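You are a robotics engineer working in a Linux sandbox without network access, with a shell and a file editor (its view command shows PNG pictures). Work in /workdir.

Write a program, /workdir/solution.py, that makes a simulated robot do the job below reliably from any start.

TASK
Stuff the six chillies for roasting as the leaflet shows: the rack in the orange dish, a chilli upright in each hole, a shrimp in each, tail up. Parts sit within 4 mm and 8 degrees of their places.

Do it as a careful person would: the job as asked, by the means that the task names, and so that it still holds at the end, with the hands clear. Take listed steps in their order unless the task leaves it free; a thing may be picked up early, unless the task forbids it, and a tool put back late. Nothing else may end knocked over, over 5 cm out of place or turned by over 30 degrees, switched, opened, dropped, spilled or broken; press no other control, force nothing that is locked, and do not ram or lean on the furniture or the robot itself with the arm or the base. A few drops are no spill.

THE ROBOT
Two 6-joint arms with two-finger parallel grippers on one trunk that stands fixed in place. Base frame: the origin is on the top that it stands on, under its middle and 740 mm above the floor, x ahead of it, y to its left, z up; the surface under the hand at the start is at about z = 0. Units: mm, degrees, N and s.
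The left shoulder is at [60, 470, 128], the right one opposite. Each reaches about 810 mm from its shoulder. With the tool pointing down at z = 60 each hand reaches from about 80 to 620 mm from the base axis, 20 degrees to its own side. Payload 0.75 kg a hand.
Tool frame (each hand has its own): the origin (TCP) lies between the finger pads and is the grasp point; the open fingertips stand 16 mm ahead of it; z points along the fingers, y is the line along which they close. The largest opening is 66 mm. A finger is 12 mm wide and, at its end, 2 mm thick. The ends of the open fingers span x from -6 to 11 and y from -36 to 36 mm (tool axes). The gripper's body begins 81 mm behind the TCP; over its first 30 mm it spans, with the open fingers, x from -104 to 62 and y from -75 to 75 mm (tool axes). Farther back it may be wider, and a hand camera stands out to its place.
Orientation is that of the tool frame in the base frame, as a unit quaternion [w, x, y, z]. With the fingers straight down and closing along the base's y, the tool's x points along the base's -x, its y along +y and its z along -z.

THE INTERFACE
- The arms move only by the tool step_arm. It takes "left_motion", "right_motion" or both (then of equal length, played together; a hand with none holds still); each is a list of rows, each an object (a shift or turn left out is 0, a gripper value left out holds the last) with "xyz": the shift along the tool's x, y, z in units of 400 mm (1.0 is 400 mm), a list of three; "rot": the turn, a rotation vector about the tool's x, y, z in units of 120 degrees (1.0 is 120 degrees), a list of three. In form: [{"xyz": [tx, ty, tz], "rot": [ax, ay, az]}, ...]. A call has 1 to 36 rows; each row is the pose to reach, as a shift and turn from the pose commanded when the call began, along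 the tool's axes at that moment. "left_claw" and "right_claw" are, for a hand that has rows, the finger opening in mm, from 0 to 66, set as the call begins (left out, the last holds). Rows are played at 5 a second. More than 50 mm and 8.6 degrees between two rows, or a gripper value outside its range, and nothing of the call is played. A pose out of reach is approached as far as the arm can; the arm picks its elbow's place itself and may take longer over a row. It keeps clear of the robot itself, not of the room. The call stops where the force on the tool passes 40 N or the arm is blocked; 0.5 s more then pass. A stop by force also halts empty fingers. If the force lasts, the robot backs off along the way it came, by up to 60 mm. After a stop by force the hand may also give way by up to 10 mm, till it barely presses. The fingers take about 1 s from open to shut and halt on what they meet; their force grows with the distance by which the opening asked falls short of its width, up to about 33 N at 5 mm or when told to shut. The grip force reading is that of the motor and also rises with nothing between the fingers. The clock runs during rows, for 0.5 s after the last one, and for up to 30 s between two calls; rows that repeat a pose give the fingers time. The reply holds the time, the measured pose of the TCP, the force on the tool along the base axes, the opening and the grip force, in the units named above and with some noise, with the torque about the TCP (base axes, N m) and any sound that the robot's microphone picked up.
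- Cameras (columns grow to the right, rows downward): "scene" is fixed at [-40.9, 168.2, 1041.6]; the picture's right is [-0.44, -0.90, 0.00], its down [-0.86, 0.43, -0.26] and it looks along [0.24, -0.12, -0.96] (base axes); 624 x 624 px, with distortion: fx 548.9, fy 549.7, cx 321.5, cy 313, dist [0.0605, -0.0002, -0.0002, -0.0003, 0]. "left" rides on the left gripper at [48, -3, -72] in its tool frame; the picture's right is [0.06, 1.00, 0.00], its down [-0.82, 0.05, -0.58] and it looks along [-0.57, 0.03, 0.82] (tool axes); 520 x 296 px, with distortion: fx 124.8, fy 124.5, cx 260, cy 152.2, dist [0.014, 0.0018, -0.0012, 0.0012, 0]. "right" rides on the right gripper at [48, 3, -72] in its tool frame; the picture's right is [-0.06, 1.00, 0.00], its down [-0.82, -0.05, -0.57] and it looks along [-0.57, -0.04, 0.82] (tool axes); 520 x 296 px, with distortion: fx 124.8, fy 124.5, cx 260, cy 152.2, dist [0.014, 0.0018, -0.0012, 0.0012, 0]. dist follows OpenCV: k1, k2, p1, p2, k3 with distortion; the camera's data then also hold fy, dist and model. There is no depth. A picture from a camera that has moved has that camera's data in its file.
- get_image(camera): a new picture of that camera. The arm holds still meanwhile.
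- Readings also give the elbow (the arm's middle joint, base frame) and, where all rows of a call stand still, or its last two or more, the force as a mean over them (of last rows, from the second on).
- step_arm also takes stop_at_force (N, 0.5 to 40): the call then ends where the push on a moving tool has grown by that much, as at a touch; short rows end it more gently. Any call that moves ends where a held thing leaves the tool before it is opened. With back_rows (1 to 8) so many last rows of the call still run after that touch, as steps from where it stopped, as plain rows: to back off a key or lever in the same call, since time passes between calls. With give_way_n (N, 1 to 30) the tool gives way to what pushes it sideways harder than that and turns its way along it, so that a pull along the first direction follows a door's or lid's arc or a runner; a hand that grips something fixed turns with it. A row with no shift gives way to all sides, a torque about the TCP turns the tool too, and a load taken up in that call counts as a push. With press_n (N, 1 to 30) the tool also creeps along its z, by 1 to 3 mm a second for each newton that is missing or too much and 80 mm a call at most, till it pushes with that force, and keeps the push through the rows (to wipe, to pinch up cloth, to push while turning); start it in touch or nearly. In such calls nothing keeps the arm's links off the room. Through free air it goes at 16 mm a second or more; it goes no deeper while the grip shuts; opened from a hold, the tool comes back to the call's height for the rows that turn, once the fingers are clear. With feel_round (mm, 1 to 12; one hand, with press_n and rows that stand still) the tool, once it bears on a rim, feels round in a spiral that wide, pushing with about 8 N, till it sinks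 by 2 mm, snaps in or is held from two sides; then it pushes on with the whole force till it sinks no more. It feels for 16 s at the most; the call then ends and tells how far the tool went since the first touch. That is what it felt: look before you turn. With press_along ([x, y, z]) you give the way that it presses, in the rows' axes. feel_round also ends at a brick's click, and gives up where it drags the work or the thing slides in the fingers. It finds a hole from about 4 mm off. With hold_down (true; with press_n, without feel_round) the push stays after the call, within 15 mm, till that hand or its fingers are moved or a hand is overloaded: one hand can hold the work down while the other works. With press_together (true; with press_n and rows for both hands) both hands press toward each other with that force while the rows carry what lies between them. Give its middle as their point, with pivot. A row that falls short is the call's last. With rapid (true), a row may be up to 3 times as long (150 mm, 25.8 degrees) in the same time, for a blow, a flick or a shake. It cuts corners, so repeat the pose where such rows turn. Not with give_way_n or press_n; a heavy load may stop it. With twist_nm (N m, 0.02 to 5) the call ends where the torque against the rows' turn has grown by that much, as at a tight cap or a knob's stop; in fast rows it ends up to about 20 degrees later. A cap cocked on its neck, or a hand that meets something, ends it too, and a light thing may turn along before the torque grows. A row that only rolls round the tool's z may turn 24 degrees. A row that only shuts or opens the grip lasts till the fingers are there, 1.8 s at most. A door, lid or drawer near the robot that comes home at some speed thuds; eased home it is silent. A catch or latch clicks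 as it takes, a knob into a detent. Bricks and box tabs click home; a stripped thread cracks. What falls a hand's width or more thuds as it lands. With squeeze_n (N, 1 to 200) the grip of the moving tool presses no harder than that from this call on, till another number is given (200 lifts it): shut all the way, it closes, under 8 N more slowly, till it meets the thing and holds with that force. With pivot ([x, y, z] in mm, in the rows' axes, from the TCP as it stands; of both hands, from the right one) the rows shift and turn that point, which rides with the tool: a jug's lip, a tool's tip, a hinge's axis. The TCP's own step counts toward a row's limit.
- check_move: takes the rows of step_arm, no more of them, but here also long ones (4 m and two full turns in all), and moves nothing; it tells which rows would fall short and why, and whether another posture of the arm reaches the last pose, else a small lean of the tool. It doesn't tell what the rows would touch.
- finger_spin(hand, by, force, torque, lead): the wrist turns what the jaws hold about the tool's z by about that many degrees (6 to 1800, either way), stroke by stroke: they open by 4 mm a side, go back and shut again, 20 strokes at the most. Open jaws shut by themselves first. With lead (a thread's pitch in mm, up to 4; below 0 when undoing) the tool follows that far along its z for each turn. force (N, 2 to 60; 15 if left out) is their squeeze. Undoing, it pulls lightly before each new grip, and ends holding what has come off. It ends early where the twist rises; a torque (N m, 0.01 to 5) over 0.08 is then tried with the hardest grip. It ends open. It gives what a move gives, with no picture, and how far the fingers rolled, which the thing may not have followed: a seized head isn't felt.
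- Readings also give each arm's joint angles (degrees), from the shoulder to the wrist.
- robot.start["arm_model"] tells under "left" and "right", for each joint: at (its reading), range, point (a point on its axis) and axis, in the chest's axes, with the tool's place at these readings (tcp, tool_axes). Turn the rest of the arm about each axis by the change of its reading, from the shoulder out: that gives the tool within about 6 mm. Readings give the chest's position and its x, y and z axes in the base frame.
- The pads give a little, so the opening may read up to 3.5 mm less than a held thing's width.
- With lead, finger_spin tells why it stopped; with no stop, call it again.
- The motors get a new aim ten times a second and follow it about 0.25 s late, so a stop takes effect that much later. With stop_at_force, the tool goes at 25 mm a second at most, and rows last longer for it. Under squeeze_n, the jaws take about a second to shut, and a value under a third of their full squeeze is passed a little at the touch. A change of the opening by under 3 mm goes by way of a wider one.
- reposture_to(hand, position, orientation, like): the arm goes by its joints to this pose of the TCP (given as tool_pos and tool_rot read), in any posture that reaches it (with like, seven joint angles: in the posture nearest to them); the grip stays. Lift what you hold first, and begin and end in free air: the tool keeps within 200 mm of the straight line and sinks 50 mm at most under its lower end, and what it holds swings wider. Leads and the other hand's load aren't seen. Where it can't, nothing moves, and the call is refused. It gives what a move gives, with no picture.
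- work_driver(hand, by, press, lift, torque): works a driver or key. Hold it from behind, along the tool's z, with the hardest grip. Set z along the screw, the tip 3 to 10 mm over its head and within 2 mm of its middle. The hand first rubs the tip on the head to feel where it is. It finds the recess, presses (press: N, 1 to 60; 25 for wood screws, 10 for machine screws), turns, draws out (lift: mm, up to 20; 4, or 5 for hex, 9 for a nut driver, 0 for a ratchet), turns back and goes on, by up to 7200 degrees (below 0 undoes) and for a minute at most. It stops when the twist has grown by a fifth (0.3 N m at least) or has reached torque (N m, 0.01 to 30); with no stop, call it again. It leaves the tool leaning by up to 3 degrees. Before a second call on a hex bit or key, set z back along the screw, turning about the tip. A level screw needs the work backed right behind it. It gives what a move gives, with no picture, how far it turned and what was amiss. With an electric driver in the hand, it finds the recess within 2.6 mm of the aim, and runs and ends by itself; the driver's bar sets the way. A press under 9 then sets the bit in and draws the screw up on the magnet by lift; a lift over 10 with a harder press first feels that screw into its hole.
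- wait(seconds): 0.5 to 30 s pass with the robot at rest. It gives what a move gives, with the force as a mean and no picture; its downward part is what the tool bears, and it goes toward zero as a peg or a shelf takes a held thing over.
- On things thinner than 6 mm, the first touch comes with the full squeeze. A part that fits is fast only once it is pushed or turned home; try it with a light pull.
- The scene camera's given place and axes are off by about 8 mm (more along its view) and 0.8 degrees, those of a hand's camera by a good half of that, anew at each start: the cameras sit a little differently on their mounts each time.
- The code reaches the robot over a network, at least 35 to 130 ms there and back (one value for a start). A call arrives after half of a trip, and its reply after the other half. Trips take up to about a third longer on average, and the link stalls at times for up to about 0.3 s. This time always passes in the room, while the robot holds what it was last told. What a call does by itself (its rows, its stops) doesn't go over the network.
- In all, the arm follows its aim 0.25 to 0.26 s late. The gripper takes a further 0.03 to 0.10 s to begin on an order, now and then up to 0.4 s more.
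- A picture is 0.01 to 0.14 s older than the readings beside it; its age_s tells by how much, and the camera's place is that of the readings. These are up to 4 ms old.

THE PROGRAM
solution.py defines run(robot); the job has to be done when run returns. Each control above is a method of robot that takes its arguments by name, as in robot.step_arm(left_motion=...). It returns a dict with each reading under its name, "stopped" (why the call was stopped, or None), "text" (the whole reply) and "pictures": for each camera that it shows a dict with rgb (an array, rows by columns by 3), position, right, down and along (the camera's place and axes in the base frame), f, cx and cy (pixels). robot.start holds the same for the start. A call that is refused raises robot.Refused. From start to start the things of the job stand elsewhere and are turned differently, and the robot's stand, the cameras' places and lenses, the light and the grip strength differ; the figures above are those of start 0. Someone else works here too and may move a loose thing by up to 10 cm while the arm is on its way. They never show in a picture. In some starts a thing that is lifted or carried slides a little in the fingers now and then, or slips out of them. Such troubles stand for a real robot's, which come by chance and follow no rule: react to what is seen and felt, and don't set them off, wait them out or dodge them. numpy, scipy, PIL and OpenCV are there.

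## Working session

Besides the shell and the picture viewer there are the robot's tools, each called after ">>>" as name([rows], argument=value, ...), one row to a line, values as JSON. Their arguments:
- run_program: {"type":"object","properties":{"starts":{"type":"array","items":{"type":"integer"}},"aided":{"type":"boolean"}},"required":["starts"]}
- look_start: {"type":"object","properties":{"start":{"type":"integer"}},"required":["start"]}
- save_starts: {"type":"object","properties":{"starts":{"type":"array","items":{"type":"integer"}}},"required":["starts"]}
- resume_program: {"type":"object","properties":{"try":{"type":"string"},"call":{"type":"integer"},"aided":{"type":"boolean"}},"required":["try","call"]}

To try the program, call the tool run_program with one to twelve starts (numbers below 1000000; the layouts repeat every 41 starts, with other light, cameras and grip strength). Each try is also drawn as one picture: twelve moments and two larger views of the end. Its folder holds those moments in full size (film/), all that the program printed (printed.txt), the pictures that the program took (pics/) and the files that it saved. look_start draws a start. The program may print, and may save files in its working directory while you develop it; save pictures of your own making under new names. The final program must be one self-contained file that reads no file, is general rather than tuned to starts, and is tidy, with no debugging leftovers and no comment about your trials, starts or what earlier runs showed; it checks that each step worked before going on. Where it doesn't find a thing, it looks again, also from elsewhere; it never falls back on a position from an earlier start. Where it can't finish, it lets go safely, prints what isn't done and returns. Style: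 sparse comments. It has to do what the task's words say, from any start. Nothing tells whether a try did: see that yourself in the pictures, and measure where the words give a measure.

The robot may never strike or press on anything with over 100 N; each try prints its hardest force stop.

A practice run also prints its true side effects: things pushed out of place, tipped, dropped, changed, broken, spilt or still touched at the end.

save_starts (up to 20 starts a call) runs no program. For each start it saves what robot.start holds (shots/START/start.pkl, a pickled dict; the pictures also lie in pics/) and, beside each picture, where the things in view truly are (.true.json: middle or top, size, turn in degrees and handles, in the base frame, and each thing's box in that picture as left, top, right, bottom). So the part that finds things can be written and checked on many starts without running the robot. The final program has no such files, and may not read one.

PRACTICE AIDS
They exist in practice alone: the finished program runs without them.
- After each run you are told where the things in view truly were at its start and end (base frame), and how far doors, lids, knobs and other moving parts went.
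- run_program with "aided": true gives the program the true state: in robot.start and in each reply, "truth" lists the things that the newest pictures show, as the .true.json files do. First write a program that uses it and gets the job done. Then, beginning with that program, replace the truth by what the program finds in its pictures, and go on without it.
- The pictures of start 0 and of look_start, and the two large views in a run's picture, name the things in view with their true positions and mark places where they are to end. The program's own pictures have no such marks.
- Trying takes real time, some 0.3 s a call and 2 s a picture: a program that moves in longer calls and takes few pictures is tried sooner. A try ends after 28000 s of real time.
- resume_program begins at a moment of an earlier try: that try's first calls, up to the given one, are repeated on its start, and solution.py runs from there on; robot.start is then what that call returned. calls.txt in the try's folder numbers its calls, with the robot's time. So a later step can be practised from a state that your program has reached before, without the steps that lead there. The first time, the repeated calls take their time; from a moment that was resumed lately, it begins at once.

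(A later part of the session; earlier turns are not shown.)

```bash
cd /workdir && wc -l src/*.py && cat src/job.py
```

```text
   184 src/arm.py
   310 src/bench.py
   128 src/food.py
   575 src/job.py
   154 src/kin.py
   140 src/plan.py
    79 src/room.py
   126 src/shapes.py
   233 src/vision.py
   238 src/world.py
  2167 total


# --------------------------------------------------------------------- job

HOVER, WAIST = 48.0, 28.0
# A shrimp's tail topples it outward unless its chilli leans a little the other way.
LEAN = 5.0
PUSH, HEAD, DROP = 9.0, 1.0, 0.3
Plan = namedtuple("Plan", "score arm part grip how")
Stop = namedtuple("Stop", "score hole spin drop")


def about(point, turn):
    return pose(None, point) @ pose(rot(turn)) @ pose(None, -np.asarray(point, float))


def likelier(narrow, wide):
    return wide if wide.quality > narrow.quality + 0.08 else narrow


def best(plans, what):
    plan = max(plans, key=lambda plan: plan.score, default=None)
    if plan is None or plan.score == -np.inf:
        raise Setback("no way to " + what)
    return plan


class Job(Bench):
    def __init__(self, robot):
        super().__init__(robot)
        self.done, self.unchecked = set(), set()

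    def holder(self):
        return next((arm for arm in self.arms if arm.held is not None), None)

    def room_for(self, *parts):
        return self.room(None, [*parts, *self.arms, *(arm.held for arm in self.arms)])

    def close_on(self, arm, part, grip, hold, refresh):
        """Come down on a part, looking on the way, and grip it. `grip` is the tool's pose in its frame."""
        self.make_way(arm)
        self.open_wide(arm)
        entry = backed(grip, 14) if hold.aside else grip
        self.travel(arm, arm.solve(raised(part.T @ entry, HOVER), 1.0))
        refresh(self.look(arm))
        arm.grip(hold.opening, rows=2)
        self.reach(arm, raised(part.T @ entry, 0 if hold.aside else 20), within=2.0, point=pad(hold.depth))
        miss = self.reach(arm, part.T @ grip, 7, 1.2, pad(hold.depth))
        if np.linalg.norm(miss) > 4.5:
            raise Setback(f"the fingers didn't get round the {part.kind.name}")
        if not hold.width[0] < arm.grip(0, hold.squeeze, rows=7) < hold.width[1]:
            arm.grip(hold.opening)
            raise Setback(f"the fingers missed the {part.kind.name}")
        off_centre = (inv(arm.T) @ part.T @ grip @ [*pad(hold.depth), 1])[1]
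        part.put(shifted(part.T, -off_centre * arm.T[:3, 1]), lambda: arm.T)
        arm.held, arm.load, part.hole, part.hold = part, part.kind.mass, None, hold

    def see_rack(self, view):
        if "rack" not in view.shown:
            self.doubted.add("rack")
            raise Setback("the rack isn't where it was")

    def measure_held(self, *views):
        """See how the part sits in the fingers; False while in doubt. One picture alone isn't believed on a long slide."""
        part = views[0].arm.held
        sights, pivot = [(view.from_hand(), Room().hides) for view in views], pose(None, pad(part.hold.depth))
        narrow, wide = (fit(part.kind.outline, part.local, pivot, spread, sights) for spread in ([2, 3, 2, 1.2, 0.6, 1.2], [2, 14, 2, 6, 0.6, 6]))
        found = likelier(narrow, wide)
        if found.quality < 0.85 - 0.11 * len(views) or len(views) == 1 and found is wide and gap(narrow.T, wide.T)[0] > 3:
            return False
        part.local = found.T
        return True

    def study_held(self, arm, poses):
        """Look at the held part from these poses of the tool, till it is plain how it sits."""
        views = []
        for T in poses:
            if T is not None:
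                q = arm.solve(T, 1.0)
                if q is None:
                    continue
                self.travel(arm, q)
            views.append(self.look(arm))
            if self.measure_held(*views):
                return True
        return False

    def let_go(self, arm, carrier):
        part = arm.held
        part.put(part.T, self.carrier(carrier))
        arm.held, arm.load = None, 0.0
        arm.grip(part.hold.release)
        return part

    def withdraw(self, arm, back=35.0):
        for mm, up in ((back, 30), (back, 10), (0, 45), (back / 2, 10), (0, 20)):
            T = backed(arm.T, mm)
            first, second = arm.line(T), arm.line(raised(T, up), start=T)
            if first and second:
                return self.check(arm, arm.follow(first + second))

    # The rack

    def rack_ends(self, rack, dish):
        return min((dish @ pose(rot([0, 0, turn])) for turn in (0, 180)), key=lambda T: gap(rack, T)[1])

    def plan_rack(self):
        rack, dish = self.world.spot("rack"), raised(self.world.spot("dish"), FLOOR)
        goal, room = self.rack_ends(rack, dish), self.room_for("rack", "dish")
        stops = [rack, raised(rack, HOVER), raised(blend(rack, goal, 0.5), HOVER), raised(goal, HOVER), goal]
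        return best((Plan(ease(arm, room, [T @ grip for T in stops], 48, 100) - abs(lean) / 2, arm, None, grip, None)
                     for arm in self.arms for lean, grip in top_grips(RACK.top)), "carry the rack")

    def lift_rack(self):
        self.confirm(self.nearer_arm(self.world.spot("rack")[:3, 3]), *{"rack", "dish"} & (self.world.known | {"rack"}))
        plan = self.plan_rack()
        arm, rack = plan.arm, Part(RACK, self.carrier("rack"), self.world.spot("rack"))
        self.close_on(arm, rack, plan.grip, RACK.top, self.see_rack)
        self.parts.append(rack)
        self.world.known.discard("rack")
        self.seated = self.fallen = False
        self.reach(arm, raised(arm.T, HOVER), free=False)
        return arm

    def over(self, arm, T, height):
        """The tool's pose with the held rack this high over T."""
        return raised(self.rack_ends(arm.held.T, T), height) @ inv(arm.held.local)

    def bring_rack(self, arm):
        """Hold the rack over the dish. It hides the dish from its own hand, so the other hand looks."""
        other = self.other(arm)
        self.measure_held(self.look(arm))
        for _ in range(4):
            if "dish" not in self.world.known - self.doubted:
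                before = self.world.spot("dish")
                self.hold_aside(arm, before[:3, 3])
                self.locate("dish")
                unmoved = gap(before, self.world.spot("dish"))[0] < 5
            else:
                unmoved = False
            dish = self.world.spot("dish")
            self.make_way(arm)
            self.travel(arm, arm.solve(self.over(arm, dish, FLOOR + HOVER), 1.0))
            room, away = self.free_space(other), bearing(dish[:3, 3] - other.chain.shoulder)
            around = (gaze(other, room, self.balls(other), dish[:3, 3], distance, away + turn + 180, away + turn, slant, 15)
                      for distance, turn, slant in product((230, 290), (-45, -20, 0, 20, 45), (40, 55)))
            if unmoved or self.peer(other, "dish", around, 3):
                return self.make_way(arm)
            self.doubted.add("dish")
        raise Setback("the dish doesn't stay in its place")

    def hold_aside(self, arm, spot):
        self.make_way(arm)
        room, balls, plans = self.free_space(arm), self.balls(arm), []
        for way, far in product(range(0, 360, 30), (130, 180)):
            q = arm.solve(pose(arm.T[:3, :3], spot * [1, 1, 0] + far * heading(way) + (DECK + HOVER + 15) * UP))
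            if q is not None and clearance(arm, room, q, balls) > 15:
                seen = np.linalg.norm(arm.tool(q)[:3, 3] - self.other(arm).chain.shoulder)
                plans.append(Plan(far / 10 + seen / 30 - strain(q), arm, None, None, q))
        self.travel(arm, best(plans, "hold the rack aside").how)

    def lower_rack(self, arm):
        """Set the rack into the dish. An end that catches on the rim tilts it, and the aim is shifted away from that end."""
        rack, aim = arm.held, np.zeros(3)

        def tool(height):
            return self.over(arm, shifted(self.world.spot("dish"), aim), FLOOR + height)

        for _ in range(4):
            if not self.study_held(arm, [None, tool(HOVER + 20), tool(HOVER + 40)]):
                raise Setback("the rack isn't seen in the fingers")
            self.reach(arm, tool(32), 15, 1.0, free=False)
            self.reach(arm, tool(9), 5, free=False)
            self.study_held(arm, [None, None])
            slope = rack.T[:3, 2] * [1, 1, 0]
            if np.linalg.norm(slope) < 0.05 and rack.T[2, 3] < FLOOR + 16:
                break
            aim += 20 * slope
            self.reach(arm, raised(arm.T, 30), free=False)
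        else:
            raise Setback("the rack doesn't go into the dish")
        self.reach(arm, tool(2.5), 3, 0.9, free=False)
        self.parts.remove(self.let_go(arm, "dish"))
        outward = np.sign(rack.T[0, 1])
        self.world.put_into("rack", "dish", flat_pose(*rack.T[:2, 3], bearing(outward * rack.T[:3, 0]), FLOOR))
        self.world.loosen("rack", 2.5, 1.5)
        self.world.known.discard("dish")
        self.seated = True
        self.withdraw(arm, 30)

    def rack_misfit(self):
        """How far the rack is from the dish's middle, judged by the handles from both ends."""
        self.confirm(self.nearer_arm(self.world.spot("rack")[:3, 3]), "rack")
        views = []
        for turn in (0, 35, -35):
            for end in (1, -1):
                target = apply(self.world.spot("rack"), [end * 70, 0, DECK])
                arm, toward = self.nearer_arm(apply(self.world.spot("rack"), [end * 400, 0, 0])), bearing(-end * self.world.spot("rack")[:3, 0]) + turn
                view = self.glance(arm, target, 170, toward + 180, toward, 25, 18)
                if view is not None and "rack" in view.shown:
                    views.append(view)
            if not views:
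                self.doubted.add("rack")
                raise Setback("the rack isn't seen")
            dish = raised(self.world.spot("rack"), -FLOOR)
            found = self.measure(Handle, dish, dish, [0.01, 0.01, 2, 3, 3, 0.01], views, ["dish", *self.arms])
            if found.quality > 0.45 and found.count > 20:
                self.world.put_into("dish", "rack", found.T)
                self.world.known.discard("dish")
                return np.linalg.norm(apply(found.T, HOLES) - apply(dish, HOLES), axis=1).max()
        return np.inf

    def nudge_rack(self):
        """Slide the rack to the dish's middle by the tab at the end that is farther off."""
        goal = self.rack_ends(self.world.spot("rack"), raised(self.world.spot("dish"), FLOOR))
        end = max((pose(None, [x, 0, 0]) for x in (92, -92)), key=lambda end: gap(self.world.spot("rack") @ end, goal @ end)[0])
        tab = Part(TAB, self.carrier("rack"), self.world.spot("rack") @ end)
        arm, _ = self.regrip(tab, [(0, [])])
        self.parts.append(tab)
        self.unchecked.update(part.hole for part in self.parts if part.hole is not None)
        goal = self.rack_ends(goal, raised(self.world.spot("dish"), FLOOR))
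        self.reach(arm, goal @ end @ inv(tab.local), 1.5, 0.6, pad(TAB.top.depth), free=False)
        self.parts.remove(self.let_go(arm, "rack"))
        self.world.put_into("rack", "rack", goal)
        self.world.loosen("rack", 1.5, 1.0)
        self.withdraw(arm)

    def seat_rack(self):
        for allowed in (2.2, 2.2, 2.8, 3.4):
            if not self.seated or self.rack_misfit() > allowed:
                arm = self.holder() or self.lift_rack()
                self.bring_rack(arm)
                self.lower_rack(arm)
            else:
                return
        raise Setback("the rack doesn't sit in the middle of the dish")

    # Planning for chillies and shrimps

    def berth(self, food, hole, spin=0.0):
        """Where a part is to be let down to."""
        if food is CHILLI:
            return self.world.spot("rack") @ food.seat(hole) @ about([0, 0, WAIST], [0, -LEAN, 0]) @ pose(rot([0, 0, spin]))
        return self.standing(CHILLI, hole).T @ pose(rot([0, 0, spin]), [0, 0, food.level])

    def nest(self, hole):
        """Where a shrimp's back tips its chilli inward, and where it is then stood."""
        T = self.berth(CHILLI, hole) @ pose(None, [HEAD, 0, SHRIMP.level])
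        return raised(T @ pose(rot([0, -PUSH, 0])), 5), T

    def stops(self, arm, room, food, hole, grip, hold, drops):
        """The turns about the upright with which a part can be let into a hole; a shrimp's right turn is much preferred."""
        for spin in range(0, 360, 10) if hold is not food.top else [0]:
            T, cost = self.berth(food, hole, spin), 0
            if food is SHRIMP and spin:
                cost = 25 if room.gaps(placed(T @ pose(rot([0, 10, 0])), food.balls[-4:])).min() > 3 else np.inf
            above = ease(arm, room, [raised(T, HOVER) @ grip], hold.release) - cost
            for drop in drops if above > -np.inf else []:
                P = raised(T, drop) @ grip
                yield Stop(above + ease(arm, room, [P, backed(P, 35)], hold.release) - drop + drops[0], hole, spin, drop)

    def best_stop(self, arm, room, food, hole, grip, hold, drops):
        """Where to stand a part first: a shrimp may be moved on from another chilli of the row."""
        stop = max([Stop(-np.inf, hole, 0, 0), *self.stops(arm, room, food, hole, grip, hold, drops)])
        if food is SHRIMP and hold is not food.top and stop.score < -45:
            for other in range(6):
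                if other != hole and other // 3 == hole // 3 and self.standing(food, other) is None and self.standing(CHILLI, other):
                    stop = max([stop, *(s._replace(score=min(s.score, -30) - 15) for s in self.stops(arm, room, food, other, grip, hold, drops))])
        return stop

    def fetches(self, food, T, around, hole, ends):
        """The ways to take a part that lies at T to a hole; `ends` remembers how each would end."""
        for arm, hold in product(self.arms, food.sides):
            for key, grip in side_grips(hold, T, hold.leans).items():
                case = (arm, hold, key, T[2, 1] > 0)
                if ends.get(case, 0) == -np.inf:
                    continue
                score = ease(arm, around, [T @ grip, raised(T, HOVER) @ grip], hold.opening)
                if score > -np.inf:
                    if case not in ends:
                        ends[case] = self.best_stop(arm, self.room_for(), food, hole, grip, hold, hold.drops[:2]).score
                    yield Plan(score + ends[case] - hold.cost - abs(key[2] - 33) / 4 - 4 * (arm in self.parked), arm, None, grip, hold)

    def plan_fetch(self, food, hole):
        """The best part to fetch; failing that, one to lift with a steeper hand and lay down better."""
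        plans, ends, hold = [], {}, food.sides[0]
        for part in self.lying(food):
            around = self.room_for(part)
            urge = 200 * (self.ground(*part.centre[:2])[0] == "rack")
            plans += [plan._replace(score=plan.score + urge, part=part) for plan in self.fetches(food, part.T, around, hole, ends)]
            for arm, (key, grip) in product(self.arms, side_grips(hold, part.T, (0, 10, 20, 30)).items()):
                score = ease(arm, around, [part.T @ grip, raised(part.T, HOVER) @ grip], hold.opening)
                plans.append(Plan(score + urge - 80 - key[2] / 3 - np.linalg.norm(part.centre - arm.chain.shoulder) / 50, arm, part, grip, hold))
        return best(plans, f"pick up a {food.name}")

    def plan_rest(self, arm, hole):
        """A free spot on the board from which the held part can be fetched."""
        part, board = arm.held, self.world.spot(arm.held.kind.board)
        food, room, grip = part.kind, self.room_for(), inv(part.local)
        options, ends = [], {}
        for x, y, yaw, rest in product(range(-80, 81, 40), range(-80, 81, 40), range(0, 360, 30), range(len(food.rests))):
            T = food.lying(*apply(board, [x, y, 0])[:2], yaw, rest, BOARD)
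            if (T @ grip)[2, 2] < -0.5 and room.gaps(placed(raised(T, 12), food.balls)).min() > 8:
                options.append((ease(arm, room, [raised(T, 2) @ grip, raised(T, HOVER) @ grip], part.hold.opening), len(options), T))
        plans = []
        for score, _, T in sorted(options, reverse=True)[:150]:
            if score > -np.inf:
                onward = max((plan.score for plan in self.fetches(food, T, room, hole, ends)), default=-np.inf)
                plans.append(Plan(score + max(onward, -200) - gap(T, part.T)[1] / 30, arm, part, grip, T))
        return best(plans, f"lay the {food.name} down").how

    def plan_regrip(self, part, ways):
        """How to grip a standing part from above and take it through one of these lists of poses, each with its cost."""
        room, hold, plans = self.room_for(part), part.kind.top, []
        for arm, (lean, grip) in product(self.arms, top_grips(hold)):
            start = ease(arm, room, [part.T @ grip, raised(part.T, HOVER) @ grip], hold.opening) - abs(lean) / 3 - 4 * (arm in self.parked)
            for cost, poses in ways if start > -np.inf else []:
                plans.append(Plan(start + ease(arm, room, [T @ grip for T in poses], hold.release) - cost, arm, part, grip, poses))
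        return best(plans, f"grip the {part.kind.name} from above")

    def turns(self, part):
        """The ways to turn a standing shrimp's tail outward while its head stays in the chilli."""
        others = self.room_for(part, self.standing(CHILLI, part.hole))
        spin = self.spin(part)
        for start, lift in product((spin, spin - 360 * np.sign(spin)), (5, 16, 28)):
            poses = [raised(self.berth(SHRIMP, part.hole, s), lift) for s in np.linspace(start, 0, int(abs(start) / 8) + 2)]
            free = min(others.gaps(placed(T, SHRIMP.balls[3:])).min() for T in poses)
            if free > 1:
                yield lift / 3 + abs(start) / 30 + 2 * max(7 - free, 0), [part.T, *poses, *self.nest(part.hole)]

    # Handling chillies and shrimps

    def fetch(self, food, hole):
        self.search(food)
        _, arm, part, grip, hold = self.plan_fetch(food, hole)
        known = self.count(food)

        def refresh(view):
            self.review(view, food, part)
            if part not in self.parts or self.count(food) < known:
                raise Setback(f"a {food.name} isn't where it was")

        self.close_on(arm, part, grip, hold, refresh)
        self.reach(arm, raised(arm.T, HOVER), 16)
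        self.measure_held(self.look(arm))

    def lay_down(self, arm, hole):
        part, T = arm.held, self.plan_rest(arm, hole)
        self.travel(arm, arm.solve(raised(T, HOVER) @ inv(part.local), 1.0))
        self.measure_held(self.look(arm))
        self.reach(arm, raised(T, 20) @ inv(part.local), within=2.0)
        self.reach(arm, raised(T, 2) @ inv(part.local), 6, 1.5)
        self.let_go(arm, part.kind.board).put(T)
        self.withdraw(arm, 20)

    def deliver(self, arm, hole):
        """Stand the held part in the rack, or lay it down where this grip won't do."""
        part = arm.held
        self.confirm(arm, "rack")
        stop = self.best_stop(arm, self.room_for(), part.kind, hole, inv(part.local), part.hold, part.hold.drops)
        if stop.score == -np.inf or not self.stand(arm, *stop[1:]):
            self.lay_down(arm, hole)

    def stand(self, arm, hole, spin, drop):
        """Let the held part down into its place, unless it has slid. False if it can't be seen how it sits."""
        part, before = arm.held, arm.held.local

        def tool(height):
            return raised(self.berth(part.kind, hole, spin), height) @ inv(part.local)

        if not self.study_held(arm, [tool(HOVER + rise) for rise in (6, 36, 66)]) and part.hold is not part.kind.top:
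            return False
        if gap(arm.T, tool(HOVER + 6))[0] > 12:
            self.travel(arm, arm.solve(tool(HOVER + 6), 1.0))
            self.look(arm)
        if "rack" not in self.doubted and gap(before, part.local)[0] < 5:
            for height, step, within in ((HOVER, 12, 1.5), (drop + 14, 8, 1.2), (drop, 5, 1.2)):
                self.reach(arm, tool(height), step, within, part.local[:3, 3])
            self.release(arm, hole, spin)
        return True

    def place(self, part, hole, spin=0.0):
        """Note a part as standing in a hole, till a look tells better."""
        part.put(self.berth(part.kind, hole, spin * (part.kind is SHRIMP)), self.carrier("rack"))
        part.hole = hole
        self.unchecked.add(hole)

    def release(self, arm, hole, spin=0.0):
        self.place(self.let_go(arm, "rack"), hole, spin)
        self.world.loosen("rack", 0.6, 0.3)
        self.withdraw(arm)

    def lose(self, arm):
        """What slips out over an empty hole may have gone into it."""
        part, T = arm.held, arm.held.T
        super().lose(arm)
        for hole in range(6) if isinstance(part.kind, Food) else []:
            if self.standing(part.kind, hole) is None and (part.kind is CHILLI or self.standing(CHILLI, hole) is not None):
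                local = inv(self.berth(part.kind, hole)) @ T
                if np.linalg.norm(local[:2, 3]) < 18:
                    self.place(part, hole, bearing(local[:3, 0]))
                    self.parts.append(part)

    def regrip(self, part, ways):
        plan = self.plan_regrip(part, ways)
        self.close_on(plan.arm, part, plan.grip, part.kind.top, self.see_rack)
        return plan.arm, plan.how

    def straighten(self, hole):
        part, T = self.standing(CHILLI, hole), self.berth(CHILLI, hole)
        arm, _ = self.regrip(part, [(0, [raised(T, 4)])])
        grip, tip, shrimp = inv(part.local), part.local[:3, 3], self.standing(SHRIMP, hole)
        inside = None if shrimp is None else inv(part.T) @ shrimp.T
        self.reach(arm, raised(part.T, 4) @ grip)
        self.reach(arm, raised(T, 4) @ grip, 3, 0.8, tip)
        self.reach(arm, raised(T, 0.3) @ grip, 2, 0.8, tip, free=False)
        if shrimp is not None:
            shrimp.put(T @ inside)
        self.release(arm, hole)

    def nestle(self, hole):
        """Turn a shrimp's tail outward, tip its chilli inward with it, and stand it on its head."""
        part = self.standing(SHRIMP, hole)
        arm, (_, lifted, *turning, _, _) = self.regrip(part, list(self.turns(part)))
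        grip, head, back = inv(part.local), part.local[:3, 3], apply(part.local, [0, 0, 33])
        self.reach(arm, lifted @ grip, 6, 1.5, head)
        path = [arm.solve(T @ grip, 1.0) for T in turning]
        if any(q is None for q in path):
            raise Setback(f"the {arm.side} arm doesn't reach")
        self.check(arm, arm.follow(path))
        tipping, T = self.nest(hole)
        self.reach(arm, raised(T, 5) @ grip, 5, 1.2, head)
        self.reach(arm, tipping @ grip, 2, 0.8, back, free=False)
        self.place(self.standing(CHILLI, hole), hole)
        self.reach(arm, raised(T, 4) @ grip, 3, 0.8, head)
        self.reach(arm, raised(T, DROP) @ grip, 2, free=False)
        self.release(arm, hole)

    def lift_out(self, part, hole):
        T = self.berth(SHRIMP, hole)
        arm, _ = self.regrip(part, [(0, [raised(T, HOVER), T])])
        self.reach(arm, raised(arm.T, HOVER))

    # Checking

    def measure_standing(self, part, views):
        level, spread = (WAIST, [3, 3, 0.01, 1, 1, 1.2]) if part.kind is CHILLI else (20, [3.5, 4, 6, 1.5, 1.5, 2])
        pivot, hides = pose(None, [0, 0, level]), self.room(views[0].arm, [part]).hides
        guesses, fits = [(part.T, 1), (part.T, 2.5)], []
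        if part.kind is SHRIMP:
            upright = raised(self.berth(SHRIMP, part.hole, self.spin(part)), 2.5)
            guesses += [(upright @ pose(rot(11 * heading(way))), 1.3) for way in range(0, 360, 45)]
        for T, wide in guesses:
            for search, scale in ((True, wide), (False, 1.5), (False, 1.5)):
                found = fit(part.kind.outline, T, T @ pivot, scale * np.array(spread), [(view, hides) for view in views], part.kind.colour, search)
                T = found.T
            fits.append(found)
            if found.quality > 0.78:
                break
        return max(fits, key=lambda found: found.quality)

    def rest_chilli(self, part):
        """A seated chilli rocks about its waist, which a shrimp pushes outward a little; its mouth tells how far."""
        seat = self.world.spot("rack") @ CHILLI.seat(part.hole) @ pose(None, [self.standing(SHRIMP, part.hole) is not None, 0, 0])
        mouth = apply(inv(seat) @ part.T, [0, 0, LENGTH])
        if mouth[2] < LENGTH + 2:
            part.put(seat @ about([0, 0, WAIST], np.degrees(np.cross(UP, mouth) / (LENGTH - WAIST))))

    def spin(self, part):
        return bearing((inv(self.berth(SHRIMP, part.hole)) @ part.T)[:3, 0])

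    def inspect(self, hole):
        """Measure what stands in a hole, from two sides or more."""
        busy = [arm for arm in self.arms if arm not in self.parked]
        arm, views = busy[0] if busy else self.nearer_arm(self.world.spot("rack")[:3, 3]), []
        self.confirm(arm, "rack")
        target = apply(self.world.spot("rack"), HOLES[hole] + [0, 0, 30])
        away, parts = bearing(target - arm.chain.shoulder), [self.standing(food, hole) for food in (CHILLI, SHRIMP)]
        missing = parts = [part for part in parts if part is not None]
        for turn, slant in ((-50, 40), (50, 40), (0, 10), (-90, 25), (90, 25)):
            view = self.glance(arm, target, 140, away + turn + 180, away + turn, slant, 13)
            if view is not None and "rack" in view.shown:
                views.append(view)
            if len(views) >= 2:
                missing = []
                for part in parts[::-1]:
                    found = self.measure_standing(part, views)
                    if found.quality > 0.55:
                        part.put(found.T)
                        if part.kind is CHILLI:
                            self.rest_chilli(part)
                    else:
                        missing.append(part)
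                if not missing:
                    break
        if len(views) < 2:
            self.doubted.add("rack")
            raise Setback("the rack isn't seen")
        self.unchecked.discard(hole)
        if missing and missing[0] is parts[-1]:
            self.parts.remove(parts[-1])
            raise Setback(f"the {parts[-1].kind.name} doesn't stand in its place")

    def posture(self, part):
        """A standing part's turn (sideways, outward, round the upright) and the shift of its middle, against its place."""
        local = inv(part.kind.seat(part.hole)) @ part.local
        return rotvec(local[:3, :3]), part.kind.centre(local) - part.kind.middle

    def is_crooked(self, part):
        (sideways, outward, spin), shift = self.posture(part)
        if part.kind is CHILLI:
            return abs(sideways) > 3.5 or not -6.5 < outward < 1.5
        return np.hypot(sideways, spin) > 4.5 or shift[2] > 1

    def fill(self, food, hole):
        touches = 0
        for _ in range(24):
            part = next((part for part in self.parts if part.kind is food and part.hole is not None and (food, part.hole) not in self.done), None)
            if self.holder() is not None:
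                self.deliver(self.holder(), hole)
            elif self.unchecked:
                self.inspect(min(self.unchecked))
            elif part is None:
                self.fetch(food, hole)
            elif part.hole != hole:
                self.lift_out(part, hole)
            elif food is SHRIMP and self.is_crooked(part) and touches < 4:
                touches += 1
                self.nestle(hole)
            elif self.is_crooked(self.standing(CHILLI, hole)) and touches < 4:
                touches += 1
                self.straighten(hole)
            else:
                self.done.add((food, hole))
                return
        raise Setback(f"the {food.name} doesn't get into its place")

    def recover(self):
        for arm in self.arms:
            if clearance(arm, self.room(arm, [arm.held]), arm.q, self.balls(arm)) < 12 or arm.held is None and arm.T[2, 3] < 100:
                with suppress(Setback):
                    self.withdraw(arm, 0 if arm.held else 35)

    def persist(self, step, *details, tries=5):
        for _ in range(tries):
            try:
                step(*details)
                return True
            except Setback as why:
                print(f"Setback: {why}.")
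                self.recover()
        return False

    def order(self, food):
        """The far row first; in each row, first the hole farthest from where the parts lie."""
        holes, board = apply(self.world.spot("rack"), HOLES), self.world.spot(food.board)[:3, 3]
        return sorted(range(6), key=lambda hole: (hole // 3, -np.linalg.norm(holes[hole] - board)))

    def work(self):
        if not self.persist(self.survey, tries=2):
            return
        for food in (CHILLI, SHRIMP):
            self.persist(self.search, food)
        if not self.persist(self.seat_rack):
            return
        for food in (CHILLI, SHRIMP):
            for hole in self.order(food):
                if not self.persist(self.fill, food, hole):
                    return
        for arm in self.arms:
            self.park(arm)


def run(robot):
    Job(robot).work()
```

```bash
cd /workdir && cat src/bench.py && cat dev/build.sh && cat dev/hooks.py
```

```text
# ------------------------------------------------------------------- bench

# Views for the left arm, mirrored for the right: target, distance, the tool's heading, and the way and angle of the slant.
TOUR = [((260, 290), 370, 180, 0, 0), ((230, 30), 320, 180, -90, 12), ((400, 20), 290, 180, 0, 20), ((280, 130), 330, -90, -90, 15),
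        ((280, 300), 290, 90, 0, 20), ((290, 40), 250, 135, -60, 30), ((270, 290), 270, -135, -90, 25), ((300, 0), 230, -120, -30, 25)]
FLATS = ("shrimp board", "dish", "rack", "chilli board")
OPEN, LEAFLET_BAR = 66, 0.55


class Setback(Exception):
    """A step went wrong; it may be tried again."""


class Bench:
    """What is known of the things on the top, and the ways to move among them and look at them."""

    def __init__(self, robot):
        self.robot = robot
        self.arms = [Arm(robot, "right"), Arm(robot, "left")]
        self.world = World(self.arms)
        self.parts, self.parked, self.doubted = [], set(), set()
        self.leaflet, self.leaflet_score = flat_pose(460, 0, -90), LEAFLET_BAR
        self.charted, self.seated, self.fallen, self.views = False, False, False, {}

    def carrier(self, name):
        return partial(self.world.spot, name) if name else pose

    def lying(self, food):
        return [part for part in self.parts if part.kind is food and part.hole is None and all(part is not arm.held for arm in self.arms)]

    def standing(self, food, hole):
        return next((part for part in self.parts if part.kind is food and part.hole == hole), None)

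    def count(self, food):
        return sum(part.kind is food for part in self.parts)

    def nearer_arm(self, point):
        return min(self.arms, key=lambda arm: np.linalg.norm(arm.chain.shoulder - point))

    def room(self, mover, skip=()):
        room = Room()
        room.box(pose(), [-55, -55, 0], [55, 55, 1100])
        room.box(self.leaflet @ pose(rot([-20, 0, 0])), [-350, -8, -50], [350, 200, 290])
        for arm in self.arms:
            room.posts += [(*arm.chain.shoulder[:2], radius, top) for radius, top in ((116, 84), (76, 190))]
            if arm is not mover and arm not in skip:
                room.add(arm_balls(arm, arm.q, np.vstack([HAND_BALLS, [[0, 0, -35, 55]]])))
        frames = [(name, self.world.spot(name)) for name in self.world.known if name not in skip]
        if self.seated and "dish" not in skip:
            frames.append(("dish", shifted(self.world.spot("rack"), -FLOOR * UP)))
        for part in self.parts:
            if part.kind is RACK and part not in skip:
                frames.append(("rack", part.T))
            elif part not in skip:
                room.add(placed(part.T, part.kind.balls))
        for name, T in frames:
            for low, high in BOXES[name]:
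                room.box(T, low, high)
        return room

    def free_space(self, arm, skip=()):
        """The room to keep clear of; while things are unaccounted for, it takes in all that may stand on the top."""
        room = self.room(arm, (arm.held, *skip))
        if not self.charted:
            room.box(pose(), [100, -600, 0], [520, 600, 110 if any(part.hole is not None for part in self.parts) else 80])
        return room

    @staticmethod
    def balls(arm):
        hand = hand_balls(arm.opening)
        return hand if arm.held is None else np.vstack([hand, placed(arm.held.local, arm.held.kind.balls)])

    # Moving

    def check(self, arm, went):
        part = arm.held
        if part is not None and not (part.hold.width[0] < arm.opening < part.hold.width[1] and arm.squeeze > 3):
            self.lose(arm)
            raise Setback(f"the {part.kind.name} left the fingers")
        if not went:
            raise Setback(f"the {arm.side} arm was stopped: {arm.reply['stopped']}")

    def lose(self, arm):
        part, arm.held, arm.load = arm.held, None, 0.0
        self.parts.remove(part)
        self.fallen = part.kind is RACK
        arm.grip(part.hold.release)

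    def travel(self, arm, q):
        route = None if q is None else find_route(arm, self.free_space(arm), q, self.balls(arm))
        if route is None:
            raise Setback(f"the {arm.side} arm has no clear way")
        self.parked.discard(arm)
        self.check(arm, arm.follow(route, rest=2))

    def reach(self, arm, T, step=12.0, within=None, point=(0, 0, 0), **options):
        path = arm.line(T, step)
        if path is None:
            raise Setback(f"the {arm.side} arm doesn't reach")
        self.check(arm, arm.follow(path, **options))
        if within:
            self.check(arm, arm.settle(T, within, point))
        return apply(arm.T, point) - apply(T, point)

    def park(self, arm):
        if arm not in self.parked:
            self.travel(arm, arm.solve(pose(tool_axes(180, 0), [300, arm.chain.shoulder[1], 220])))
            self.parked.add(arm)

    def other(self, arm):
        return self.arms[arm is self.arms[0]]

    def make_way(self, arm):
        if self.other(arm).held is None:
            self.park(self.other(arm))

    def open_wide(self, arm):
        if arm.held is None and arm.opening < OPEN - 3:
            arm.grip(OPEN, rows=2)

    # Looking

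    def look(self, arm):
        view = View(arm, self.robot.get_image(camera=arm.side)["pictures"][arm.side])
        if not self.charted and arm.opening > OPEN - 3:
            self.world.seat_camera(view)
        view.shown, missed = self.world.absorb(view, lambda name: self.room(arm, [name]))
        self.doubted = (self.doubted | missed) - view.shown
        self.views[arm] = view
        return view

    def prospect(self, arm, q, name):
        """How much of a flat thing's outline, lengthwise and across, a picture from q would show."""
        now, arm.q = arm.q, q
        room = self.room(arm, [name])
        edges = self.world.in_sight(self.views[arm], name, arm.camera(q, arm.error)[0], self.world.x, lambda name: room)
        arm.q = now
        lengthwise = np.sum(np.abs(edges[:, 1, 0]) > 0.7)
        return np.sqrt(lengthwise * (len(edges) - lengthwise))

    def peer(self, arm, name, options, tries=2):
        """Look for a partly hidden thing from the best of these postures, till it shows where it was thought."""
        room, balls = self.free_space(arm), self.balls(arm)
        options = [q for q in options if q is not None and strain(q) < 3 and clearance(arm, room, q, balls) > 25]
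        options.sort(key=lambda q: np.abs(q - arm.q).sum() / 25 - min(self.prospect(arm, q, name), 35))
        for q in options[:tries]:
            self.travel(arm, q)
            view = self.look(arm)
            if name in view.shown:
                return view
        return None

    def glance(self, arm, target, *wish):
        self.make_way(arm)
        self.open_wide(arm)
        q = gaze(arm, self.free_space(arm), self.balls(arm), np.asarray(target, float), *wish)
        if q is None:
            return None
        self.travel(arm, q)
        return self.look(arm)

    def tour(self, arm, shift=0.0):
        side = np.sign(arm.chain.shoulder[1])
        for (x, y), distance, head, toward, slant in TOUR:
            view = self.glance(arm, (x - shift / 2, side * (y + shift), 0), distance, side * head, side * toward, slant)
            if view is not None:
                yield view

    def admit(self, view, name):
        """Look for a flat thing in a picture. Of its two like ways round, it gets the one nearer to what it had."""
        world, before = self.world, self.world.x[SPOTS[name]][2]

        def guesses(lift):
            return [(x, y, before + wrap(yaw - before, 180)) for score, x, y, yaw in flat_guesses(view, name, lift)[:3] if score > 0.36]

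        places = guesses(world.stance[name][2, 3])
        if name == "rack" and self.fallen:
            # It may have come down on the dish's rim or on a board's edge.
            starts = [flat_pose(*place, lift) for lift in (0, 13, 26) for place in guesses(lift)]
            fits = [self.measure(RACK, T, raised(T, DECK), [8, 5, 3, 5, 5, 6], [view], [name]) for T in starts]
            fits = [found for found in fits if found.quality > 0.7 and found.count > 90]
            if not fits:
                return False
            place, world.stance[name] = split(max(fits, key=lambda found: found.quality).T)
            places = [place]
            if max(gap(world.stance[name], pose())) < 2.5:
                world.stance[name] = pose()
        found = world.admit(view, name, places, lambda name: self.room(view.arm, [name]))
        if found:
            self.doubted.discard(name)
        return found

    def survey(self):
        """Find the flat things, and from them how each arm differs from its readings."""
        world = self.world
        for arm in self.arms:
            before = world.x.copy(), world.P.copy(), set(world.known)
            for shift in (0, 50, -50):
                agreed = 0
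                for view in self.tour(arm, shift):
                    agreed += min(len(view.shown), 2)
                    for name in FLATS:
                        if name not in world.known and (world.known or name == FLATS[0] or shift):
                            self.admit(view, name)
                    if "rack" in world.known:
                        for score, *place in leaflet_guesses(view, world.x[SPOTS["rack"]][0] + 50):
                            if score > self.leaflet_score:
                                self.leaflet, self.leaflet_score = flat_pose(*place), score
                if agreed >= 7 and not self.doubted:
                    break
                world.keep(before[0].copy(), before[1].copy())
                world.known, self.doubted = set(before[2]), set()
            else:
                raise Setback(f"the {arm.side} hand's pictures don't agree with each other")
        self.doubted.clear()
        self.locate(*(name for name in FLATS if name not in world.known))
        if self.leaflet_score == LEAFLET_BAR:
            self.leaflet[0, 3] = 15 + max(apply(world.spot(name), EDGES[name][:, 0])[:, 0].max() for name in FLATS)
        self.charted = True

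    def locate(self, *names):
        """Find these flat things anew: first near where they were, then anywhere."""
        world, charted = self.world, self.charted
        missing = [name for name in FLATS if name in names]
        world.known -= set(missing)
        self.charted = False
        lookers = [self.other(arm) if arm.held.kind is RACK else arm for arm in self.arms if arm.held is not None]
        try:
            while missing:
                last = world.spot(missing[0])[:3, 3]
                arms = lookers or sorted(self.arms, key=lambda arm: arm is not self.nearer_arm(last))
                near = (self.glance(arms[0], last, 300, head) for head in (180, 130, -130) if last.any())
                for view in chain(filter(None, near), *(self.tour(arm, shift) for shift in (0, 60) for arm in arms)):
                    missing = [name for name in missing if not self.admit(view, name)]
                    if not missing:
                        return
                raise Setback("not found: " + ", ".join(missing))
        finally:
            self.charted = charted

    def confirm(self, arm, *names):
        """Make sure that these flat things stand where they were thought."""
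        unsure = [name for name in names if name in self.doubted or name not in self.world.known]
        if unsure and all(name in self.world.known for name in unsure):
            view = self.glance(arm, self.world.spot(unsure[0])[:3, 3], 240, 180)
            unsure = [name for name in unsure if view is None or name not in view.shown]
        if unsure:
            self.locate(*unsure)

    def ground(self, x, y):
        """What a thing at this spot lies on, and how high that is."""
        for name, height in (("rack", DECK), ("dish", FLOOR), ("chilli board", BOARD), ("shrimp board", BOARD)):
            T = self.world.spot(name)
            if name in self.world.known and np.all(np.abs(apply(inv(T), [x, y, 0])[:2]) < BOXES[name][0][1][:2]):
                return name, T[2, 3] + height
        return None, 0.0

    def measure(self, kind, guess, pivot, spread, views, skip):
        hides = self.room(views[0].arm, skip).hides
        return fit(kind.outline, guess, pivot, spread, [(view, hides) for view in views], kind.colour)

    def measure_lying(self, food, T, view, skip, wide=1.0):
        return self.measure(food, T, pose(None, food.centre(T)), [1, 1, 5 * wide, 3.5 * wide, 3.5 * wide, 0.7], [view], skip)

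    def in_full_view(self, view, food, T, skip, within):
        eye, pts = view.C[:3, 3], apply(T, food.shape.centres)
        distance = np.linalg.norm(eye - food.centre(T))
        seen = view.clear(view.pixels(pts), 6) & ~self.room(view.arm, skip).hides(eye, pts)
        return seen.mean() > 0.8 and distance < within and eye[2] - food.centre(T)[2] > 0.6 * distance

    def review(self, view, food, wanted=None):
        """Bring the list of lying parts up to date with a picture."""
        for part in self.lying(food):
            if part is wanted or self.in_full_view(view, food, part.T, [part], 240):
                found = self.measure_lying(food, part.T, view, [part])
                if found.quality > food.bar and found.count > 20:
                    part.put(found.T)
                elif part is wanted or found.quality < food.bar - 0.15:
                    self.parts.remove(part)
        for level in (0.7 * BOARD, FLOOR + DECK):
            for _, x, y, yaw, rest in food.guesses(view, level) if self.count(food) < 6 else []:
                name, ground = self.ground(x, y)
                T = food.lying(x, y, yaw, rest, ground)
                if abs(ground - level) < 10 and self.count(food) < 6 and self.is_new(food, T) and self.in_full_view(view, food, T, [], 330):
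                    tries = [self.measure_lying(food, food.lying(x, y, yaw + turn, rest, ground), view, [], 1.6) for turn in food.turns]
                    found = max(tries, key=lambda found: found.quality)
                    if found.quality > food.bar and self.is_new(food, found.T):
                        self.parts.append(Part(food, self.carrier(name), found.T))

    def is_new(self, food, T):
        room = Room()
        for part in self.parts:
            room.add(placed(part.T, part.kind.balls))
        return np.median(room.gaps(placed(T, food.balls * [1, 1, 1, 0]))) > 2

    def search(self, food):
        """Look till all six are accounted for: on their board, round the dish, and then everywhere."""
        board, dish = self.world.spot(food.board), self.world.spot("rack" if self.seated else "dish")
        spots = [board[:3, 3] + [x, y, 0] for x, y in ((-70, 0), (-100, 70), (-100, -70), (10, 70), (10, -70), (50, 0))]
        spots += [(board[:3, 3] + dish[:3, 3]) / 2] + [apply(dish, [x, y, 0]) for x, y in ((0, 0), (0, 110), (0, -110), (140, 0), (-140, 0))]
        spots += sorted((np.array([x, y, 0.0]) for x in (150, 290, 430) for y in range(-560, 561, 160)),
                        key=lambda spot: np.linalg.norm(spot - board[:3, 3]))
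        for k, spot in enumerate(spots):
            if self.count(food) == 6:
                return
            view = self.glance(self.nearer_arm(spot + 0.3 * board[:3, 3]), spot, 210, 180 + 25 * ((k + 1) % 3 - 1))
            if view is not None:
                self.review(view, food)
#!/bin/bash
cd /workdir; (cd src; cat kin.py arm.py room.py vision.py shapes.py world.py food.py plan.py bench.py job.py) > solution.py; [ $# -gt 0 ] && cat "$@" >> solution.py; python3 -m py_compile solution.py

# ---- dev hooks
import pickle, time, traceback
np.set_printoptions(precision=1, suppress=True, linewidth=220)
LIMIT=1400; LOG=[]; TR=[]; STATE={'truth':None,'t':0,'depth':0}
TN={'dish':'roasting dish','rack':'chilli rack','chilli board':'chilli board','shrimp board':'shrimp board'}
def note(*a):
    TR.append(f"{len(LOG)-1:4d} {STATE['t']:5.0f}s "+' '*STATE['depth']+' '.join(str(x) for x in a))
def strip(d):
    d=dict(d)
    if d.get('pictures'): d['pictures']={k:{a:b for a,b in p.items() if a!='rgb'} for k,p in d['pictures'].items()}
    return d
class Rec:
    def __init__(s,r): s.r=r; s.start=r.start; s.Refused=r.Refused; LOG.append(('start',None,strip(r.start)))
    def __getattr__(s,n):
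        def f(**k):
            if len(LOG)>LIMIT: raise RuntimeError('call limit')
            try: d=getattr(s.r,n)(**k)
            except s.Refused as e:
                LOG.append((n,k,{'refused':str(e)})); note('REFUSED',n,e); raise
            LOG.append((n,k,strip(d))); STATE['t']=d.get('t',STATE['t'])
            if n=='get_image': STATE['truth']=d.get('truth')
            if d.get('stopped'): note('STOPPED',d['stopped'])
            for line in d['text'].split('\n'):
                if any(w in line for w in('sound','heard','thud','short','click')) and n!='check_move': note('TEXT',line[:200])
            return d
        return f
def show(x):
    if isinstance(x,Arm): return x.side
    if isinstance(x,Part): return f'<{x.kind.name} {x.hole} {(x.kind.centre(x.T) if isinstance(x.kind,Food) else x.T[:3,3])}>'
    if isinstance(x,(Food,Rack)): return x.name
    if isinstance(x,Plan): return f'Plan({x.score:.0f},{show(x.arm)},{show(x.part)}'+(',wall' if getattr(x.how,'aside',0) else '')+')'
    if isinstance(x,Fit): return f'Fit(n{x.count},q{x.quality:.2f})'
    if isinstance(x,(bool,int,str,type(None),np.bool_)): return str(x)
    if isinstance(x,float): return f'{x:.2f}'
    if isinstance(x,np.ndarray): return str(x) if x.ndim==1 else f'@{x[:3,3]}'
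    return '_'
def traced(cls,name,before=True,after=None):
    if not hasattr(cls,name): return
    f=getattr(cls,name)
    def g(self,*a,**k):
        if before: note(name,*[show(x) for x in a])
        STATE['depth']+=1; t0=time.process_time()
        try: r=f(self,*a,**k)
        except Setback as e:
            note('SETBACK in',name,e); raise
        finally: STATE['depth']-=1
        if after: after(self,r,time.process_time()-t0,*a)
        return r
    setattr(cls,name,g)
def true_centre(part): return apply(part.T,(0,0,36) if part.kind is CHILLI else (18,0,32))
def versus(part):
    if part.kind is RACK: ts=[t for t in STATE['truth'] or [] if t['name']==TN['rack']]; c=apply(part.T,[0,0,35])
    else: ts=[t for t in STATE['truth'] or [] if part.kind.name in t['name'] and t['name'][0] in 'hw']; c=true_centre(part)
    if not ts: return f'{c}'
    t=min(ts,key=lambda t:np.linalg.norm(c-t['centre']))
    return f"{c} err {c-t['centre']} tilt {angle(part.T[:3,2],UP):.1f}/{t['tilt']} yaw {bearing(part.T[:3,0]):.0f}/{t['yaw']}"
SNAPS={}
def carrier_name(J,p):
    c=p.carrier
    for a in J.arms:
        if a.held is p: return a.side
    return c.args[0] if isinstance(c,partial) else None
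def hold_index(p): return None if p.hold is None else -1 if p.hold is p.kind.top else p.kind.sides.index(p.hold)
def state_of(J):
    W=J.world
    return dict(x=W.x.copy(),P=W.P.copy(),stance=dict(W.stance),fallen=J.fallen,known=set(W.known),leaflet=J.leaflet.copy(),charted=J.charted,seated=J.seated,doubted=set(J.doubted),
        arms=[(a.q.copy(),a.opening,a in J.parked,a.command.copy(),a.way.copy(),a.lag.gain.copy(),a.lag.cov.copy(),a.load) for a in J.arms],
        parts=[('tab' if p.kind is TAB else p.kind.name,p.hole,p.local.copy(),carrier_name(J,p),hold_index(p)) for p in J.parts],truth=STATE['truth'],
        done=[(f.name,h) for f,h in J.done],unchecked=set(J.unchecked))
def load_state(J,s):
    W=J.world; W.keep(s['x'].copy(),s['P'].astype(float)); W.stance=dict(s['stance']) if 'stance' in s else {n:pose(None,[0,0,h]) for n,h in s['height'].items()}; J.fallen=s.get('fallen',False); W.known=set(s['known'])
    J.leaflet,J.charted,J.seated,J.doubted,J.unchecked=s['leaflet'],s['charted'],s['seated'],set(s['doubted']),set(s['unchecked'])
    K={'tab':TAB,'rack':RACK,'chilli':CHILLI,'shrimp':SHRIMP}; J.done={(K[f],h) for f,h in s['done']}
    for a,(q,o,p,c,w,g,cov,load) in zip(J.arms,s['arms']):
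        a.q,a.opening,a.command,a.way,a.lag.gain,a.lag.cov,a.load=q,o,c,w,g.copy(),cov.copy(),load
        if p: J.parked.add(a)
    for kn,hole,local,car,hi in s['parts']:
        arm=next((a for a in J.arms if a.side==car),None)
        p=Part(K[kn],(lambda a=arm:a.T) if arm else J.carrier(car),pose()); p.local=local; p.hole=hole; J.parts.append(p)
        p.hold=None if hi is None else p.kind.top if hi==-1 else p.kind.sides[hi]
        if arm: arm.held=p
    J.truth=s['truth']
def snap(J,view):
    s=state_of(J); s['P']=s['P'].astype('f4'); s['view']=(view.arm.side,view.q.copy(),view.C.copy(),set(view.shown)); SNAPS[len(LOG)-1]=s
MARKS={}
def after_look(J,view,dt,arm):
    snap(J,view)
    o=[]
    for n in sorted(view.shown):
        t=[t for t in STATE['truth'] or [] if t['name']==TN[n]]; x=J.world.x[SPOTS[n]]
        o.append(n[:2]+(str(np.r_[x[:2]-t[0]['centre'][:2],wrap(x[2]-t[0]['yaw'],180)]) if t else ''))
    note('look',arm.side,arm.T[:3,3],*o,'DOUBT' if J.doubted else '',*J.doubted,f'{dt:.1f}s')
def hook():
    def marked(name):
        f=getattr(Job,name)
        def g(J,*a):
            MARKS[len(LOG)-1]=state_of(J); return f(J,*a)
        setattr(Job,name,g)
    for n in 'fetch inspect nestle straighten seat_rack'.split(): marked(n)
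    for n in 'survey locate search lift_rack bring_rack lower_rack seat_rack fetch lay_down deliver stand inspect regrip straighten nudge_rack nestle release lift_out fill recover close_on withdraw lose give_up audit peer confirm'.split(): traced(Job,n)
    traced(Job,'look',False,after_look)
    traced(Job,'admit',False,lambda J,r,dt,v,n: r and note('admit',n,J.world.x[SPOTS[n]],f'{dt:.1f}s'))
    for n in 'plan_rack plan_fetch plan_regrip plan_rest'.split(): traced(Job,n,False,lambda J,r,dt,*a,n=n:note(n,show(r),f'{dt:.1f}s'))
    traced(Job,'is_crooked',False,lambda J,r,dt,p:note('crooked',p.kind.name,r,*J.posture(p)))
    traced(Job,'best_stop',False,lambda J,r,dt,*a: J.holder() and note('best_stop',r))
    global fit
    real_fit=fit
    def fit(outline,guess,*a,**k):
        r=real_fit(outline,guess,*a,**k); STATE.setdefault('fits',[]).append(f'n{r.count},q{r.quality:.2f},{gap(r.T,guess)[0]:.0f}mm,{gap(r.T,guess)[1]:.0f}d'); return r
    def fits(): return ' '.join(STATE.pop('fits',[]))
    traced(Job,'measure_held',False,lambda J,r,dt,*v: note('held',r,versus(v[0].arm.held),fits()))
    traced(Job,'review',False,lambda J,r,dt,v,food,*a: note('review',food.name,J.count(food),*([versus(a[0])] if a and a[0] is not None else []),fits(),f'{dt:.1f}s'))
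    def mis(J,r,dt):
        T=STATE['truth'] or []; a,b=[next((t['centre'][:2] for t in T if t['name']==TN[n]),[np.nan]*2) for n in('rack','dish')]
        note('misfit',show(float(r)),J.world.x[SPOTS['rack']]-J.world.x[SPOTS['dish']],'true',np.subtract(a,b),fits())
    traced(Job,'rack_misfit',False,mis)
    def insp(J,r,dt,hole):
        note('fits',fits())
        for food in(CHILLI,SHRIMP):
            p=J.standing(food,hole)
            if p: note('stands',food.name,versus(p),'posture',*J.posture(p))
    traced(Job,'inspect',False,insp)
    traced(Job,'reach',False,lambda J,r,dt,arm,T,*a: note('reach',T[:3,3],'miss',r,'F',np.array(arm.reply[arm.side+'_force']),'o',arm.opening))
    traced(Job,'travel',False,lambda J,r,dt,arm,q: note('travel',arm.side,q.round(),f'{dt:.1f}s'))
    traced(Arm,'grip',False,lambda A,r,dt,*a: note('grip',*a,'->',r))
hook()
real_run=run
def run(robot):
    try: real_run(Rec(robot))
    except Exception: print(traceback.format_exc()[-1200:]); note(traceback.format_exc())
    finally:
        pickle.dump(LOG,open('log.pkl','wb')); pickle.dump(SNAPS,open('snaps.pkl','wb')); pickle.dump(MARKS,open('marks.pkl','wb')); open('trace.txt','w').write('\n'.join(TR)+'\n')
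        print('calls',len(LOG),'t',STATE['t'])
```

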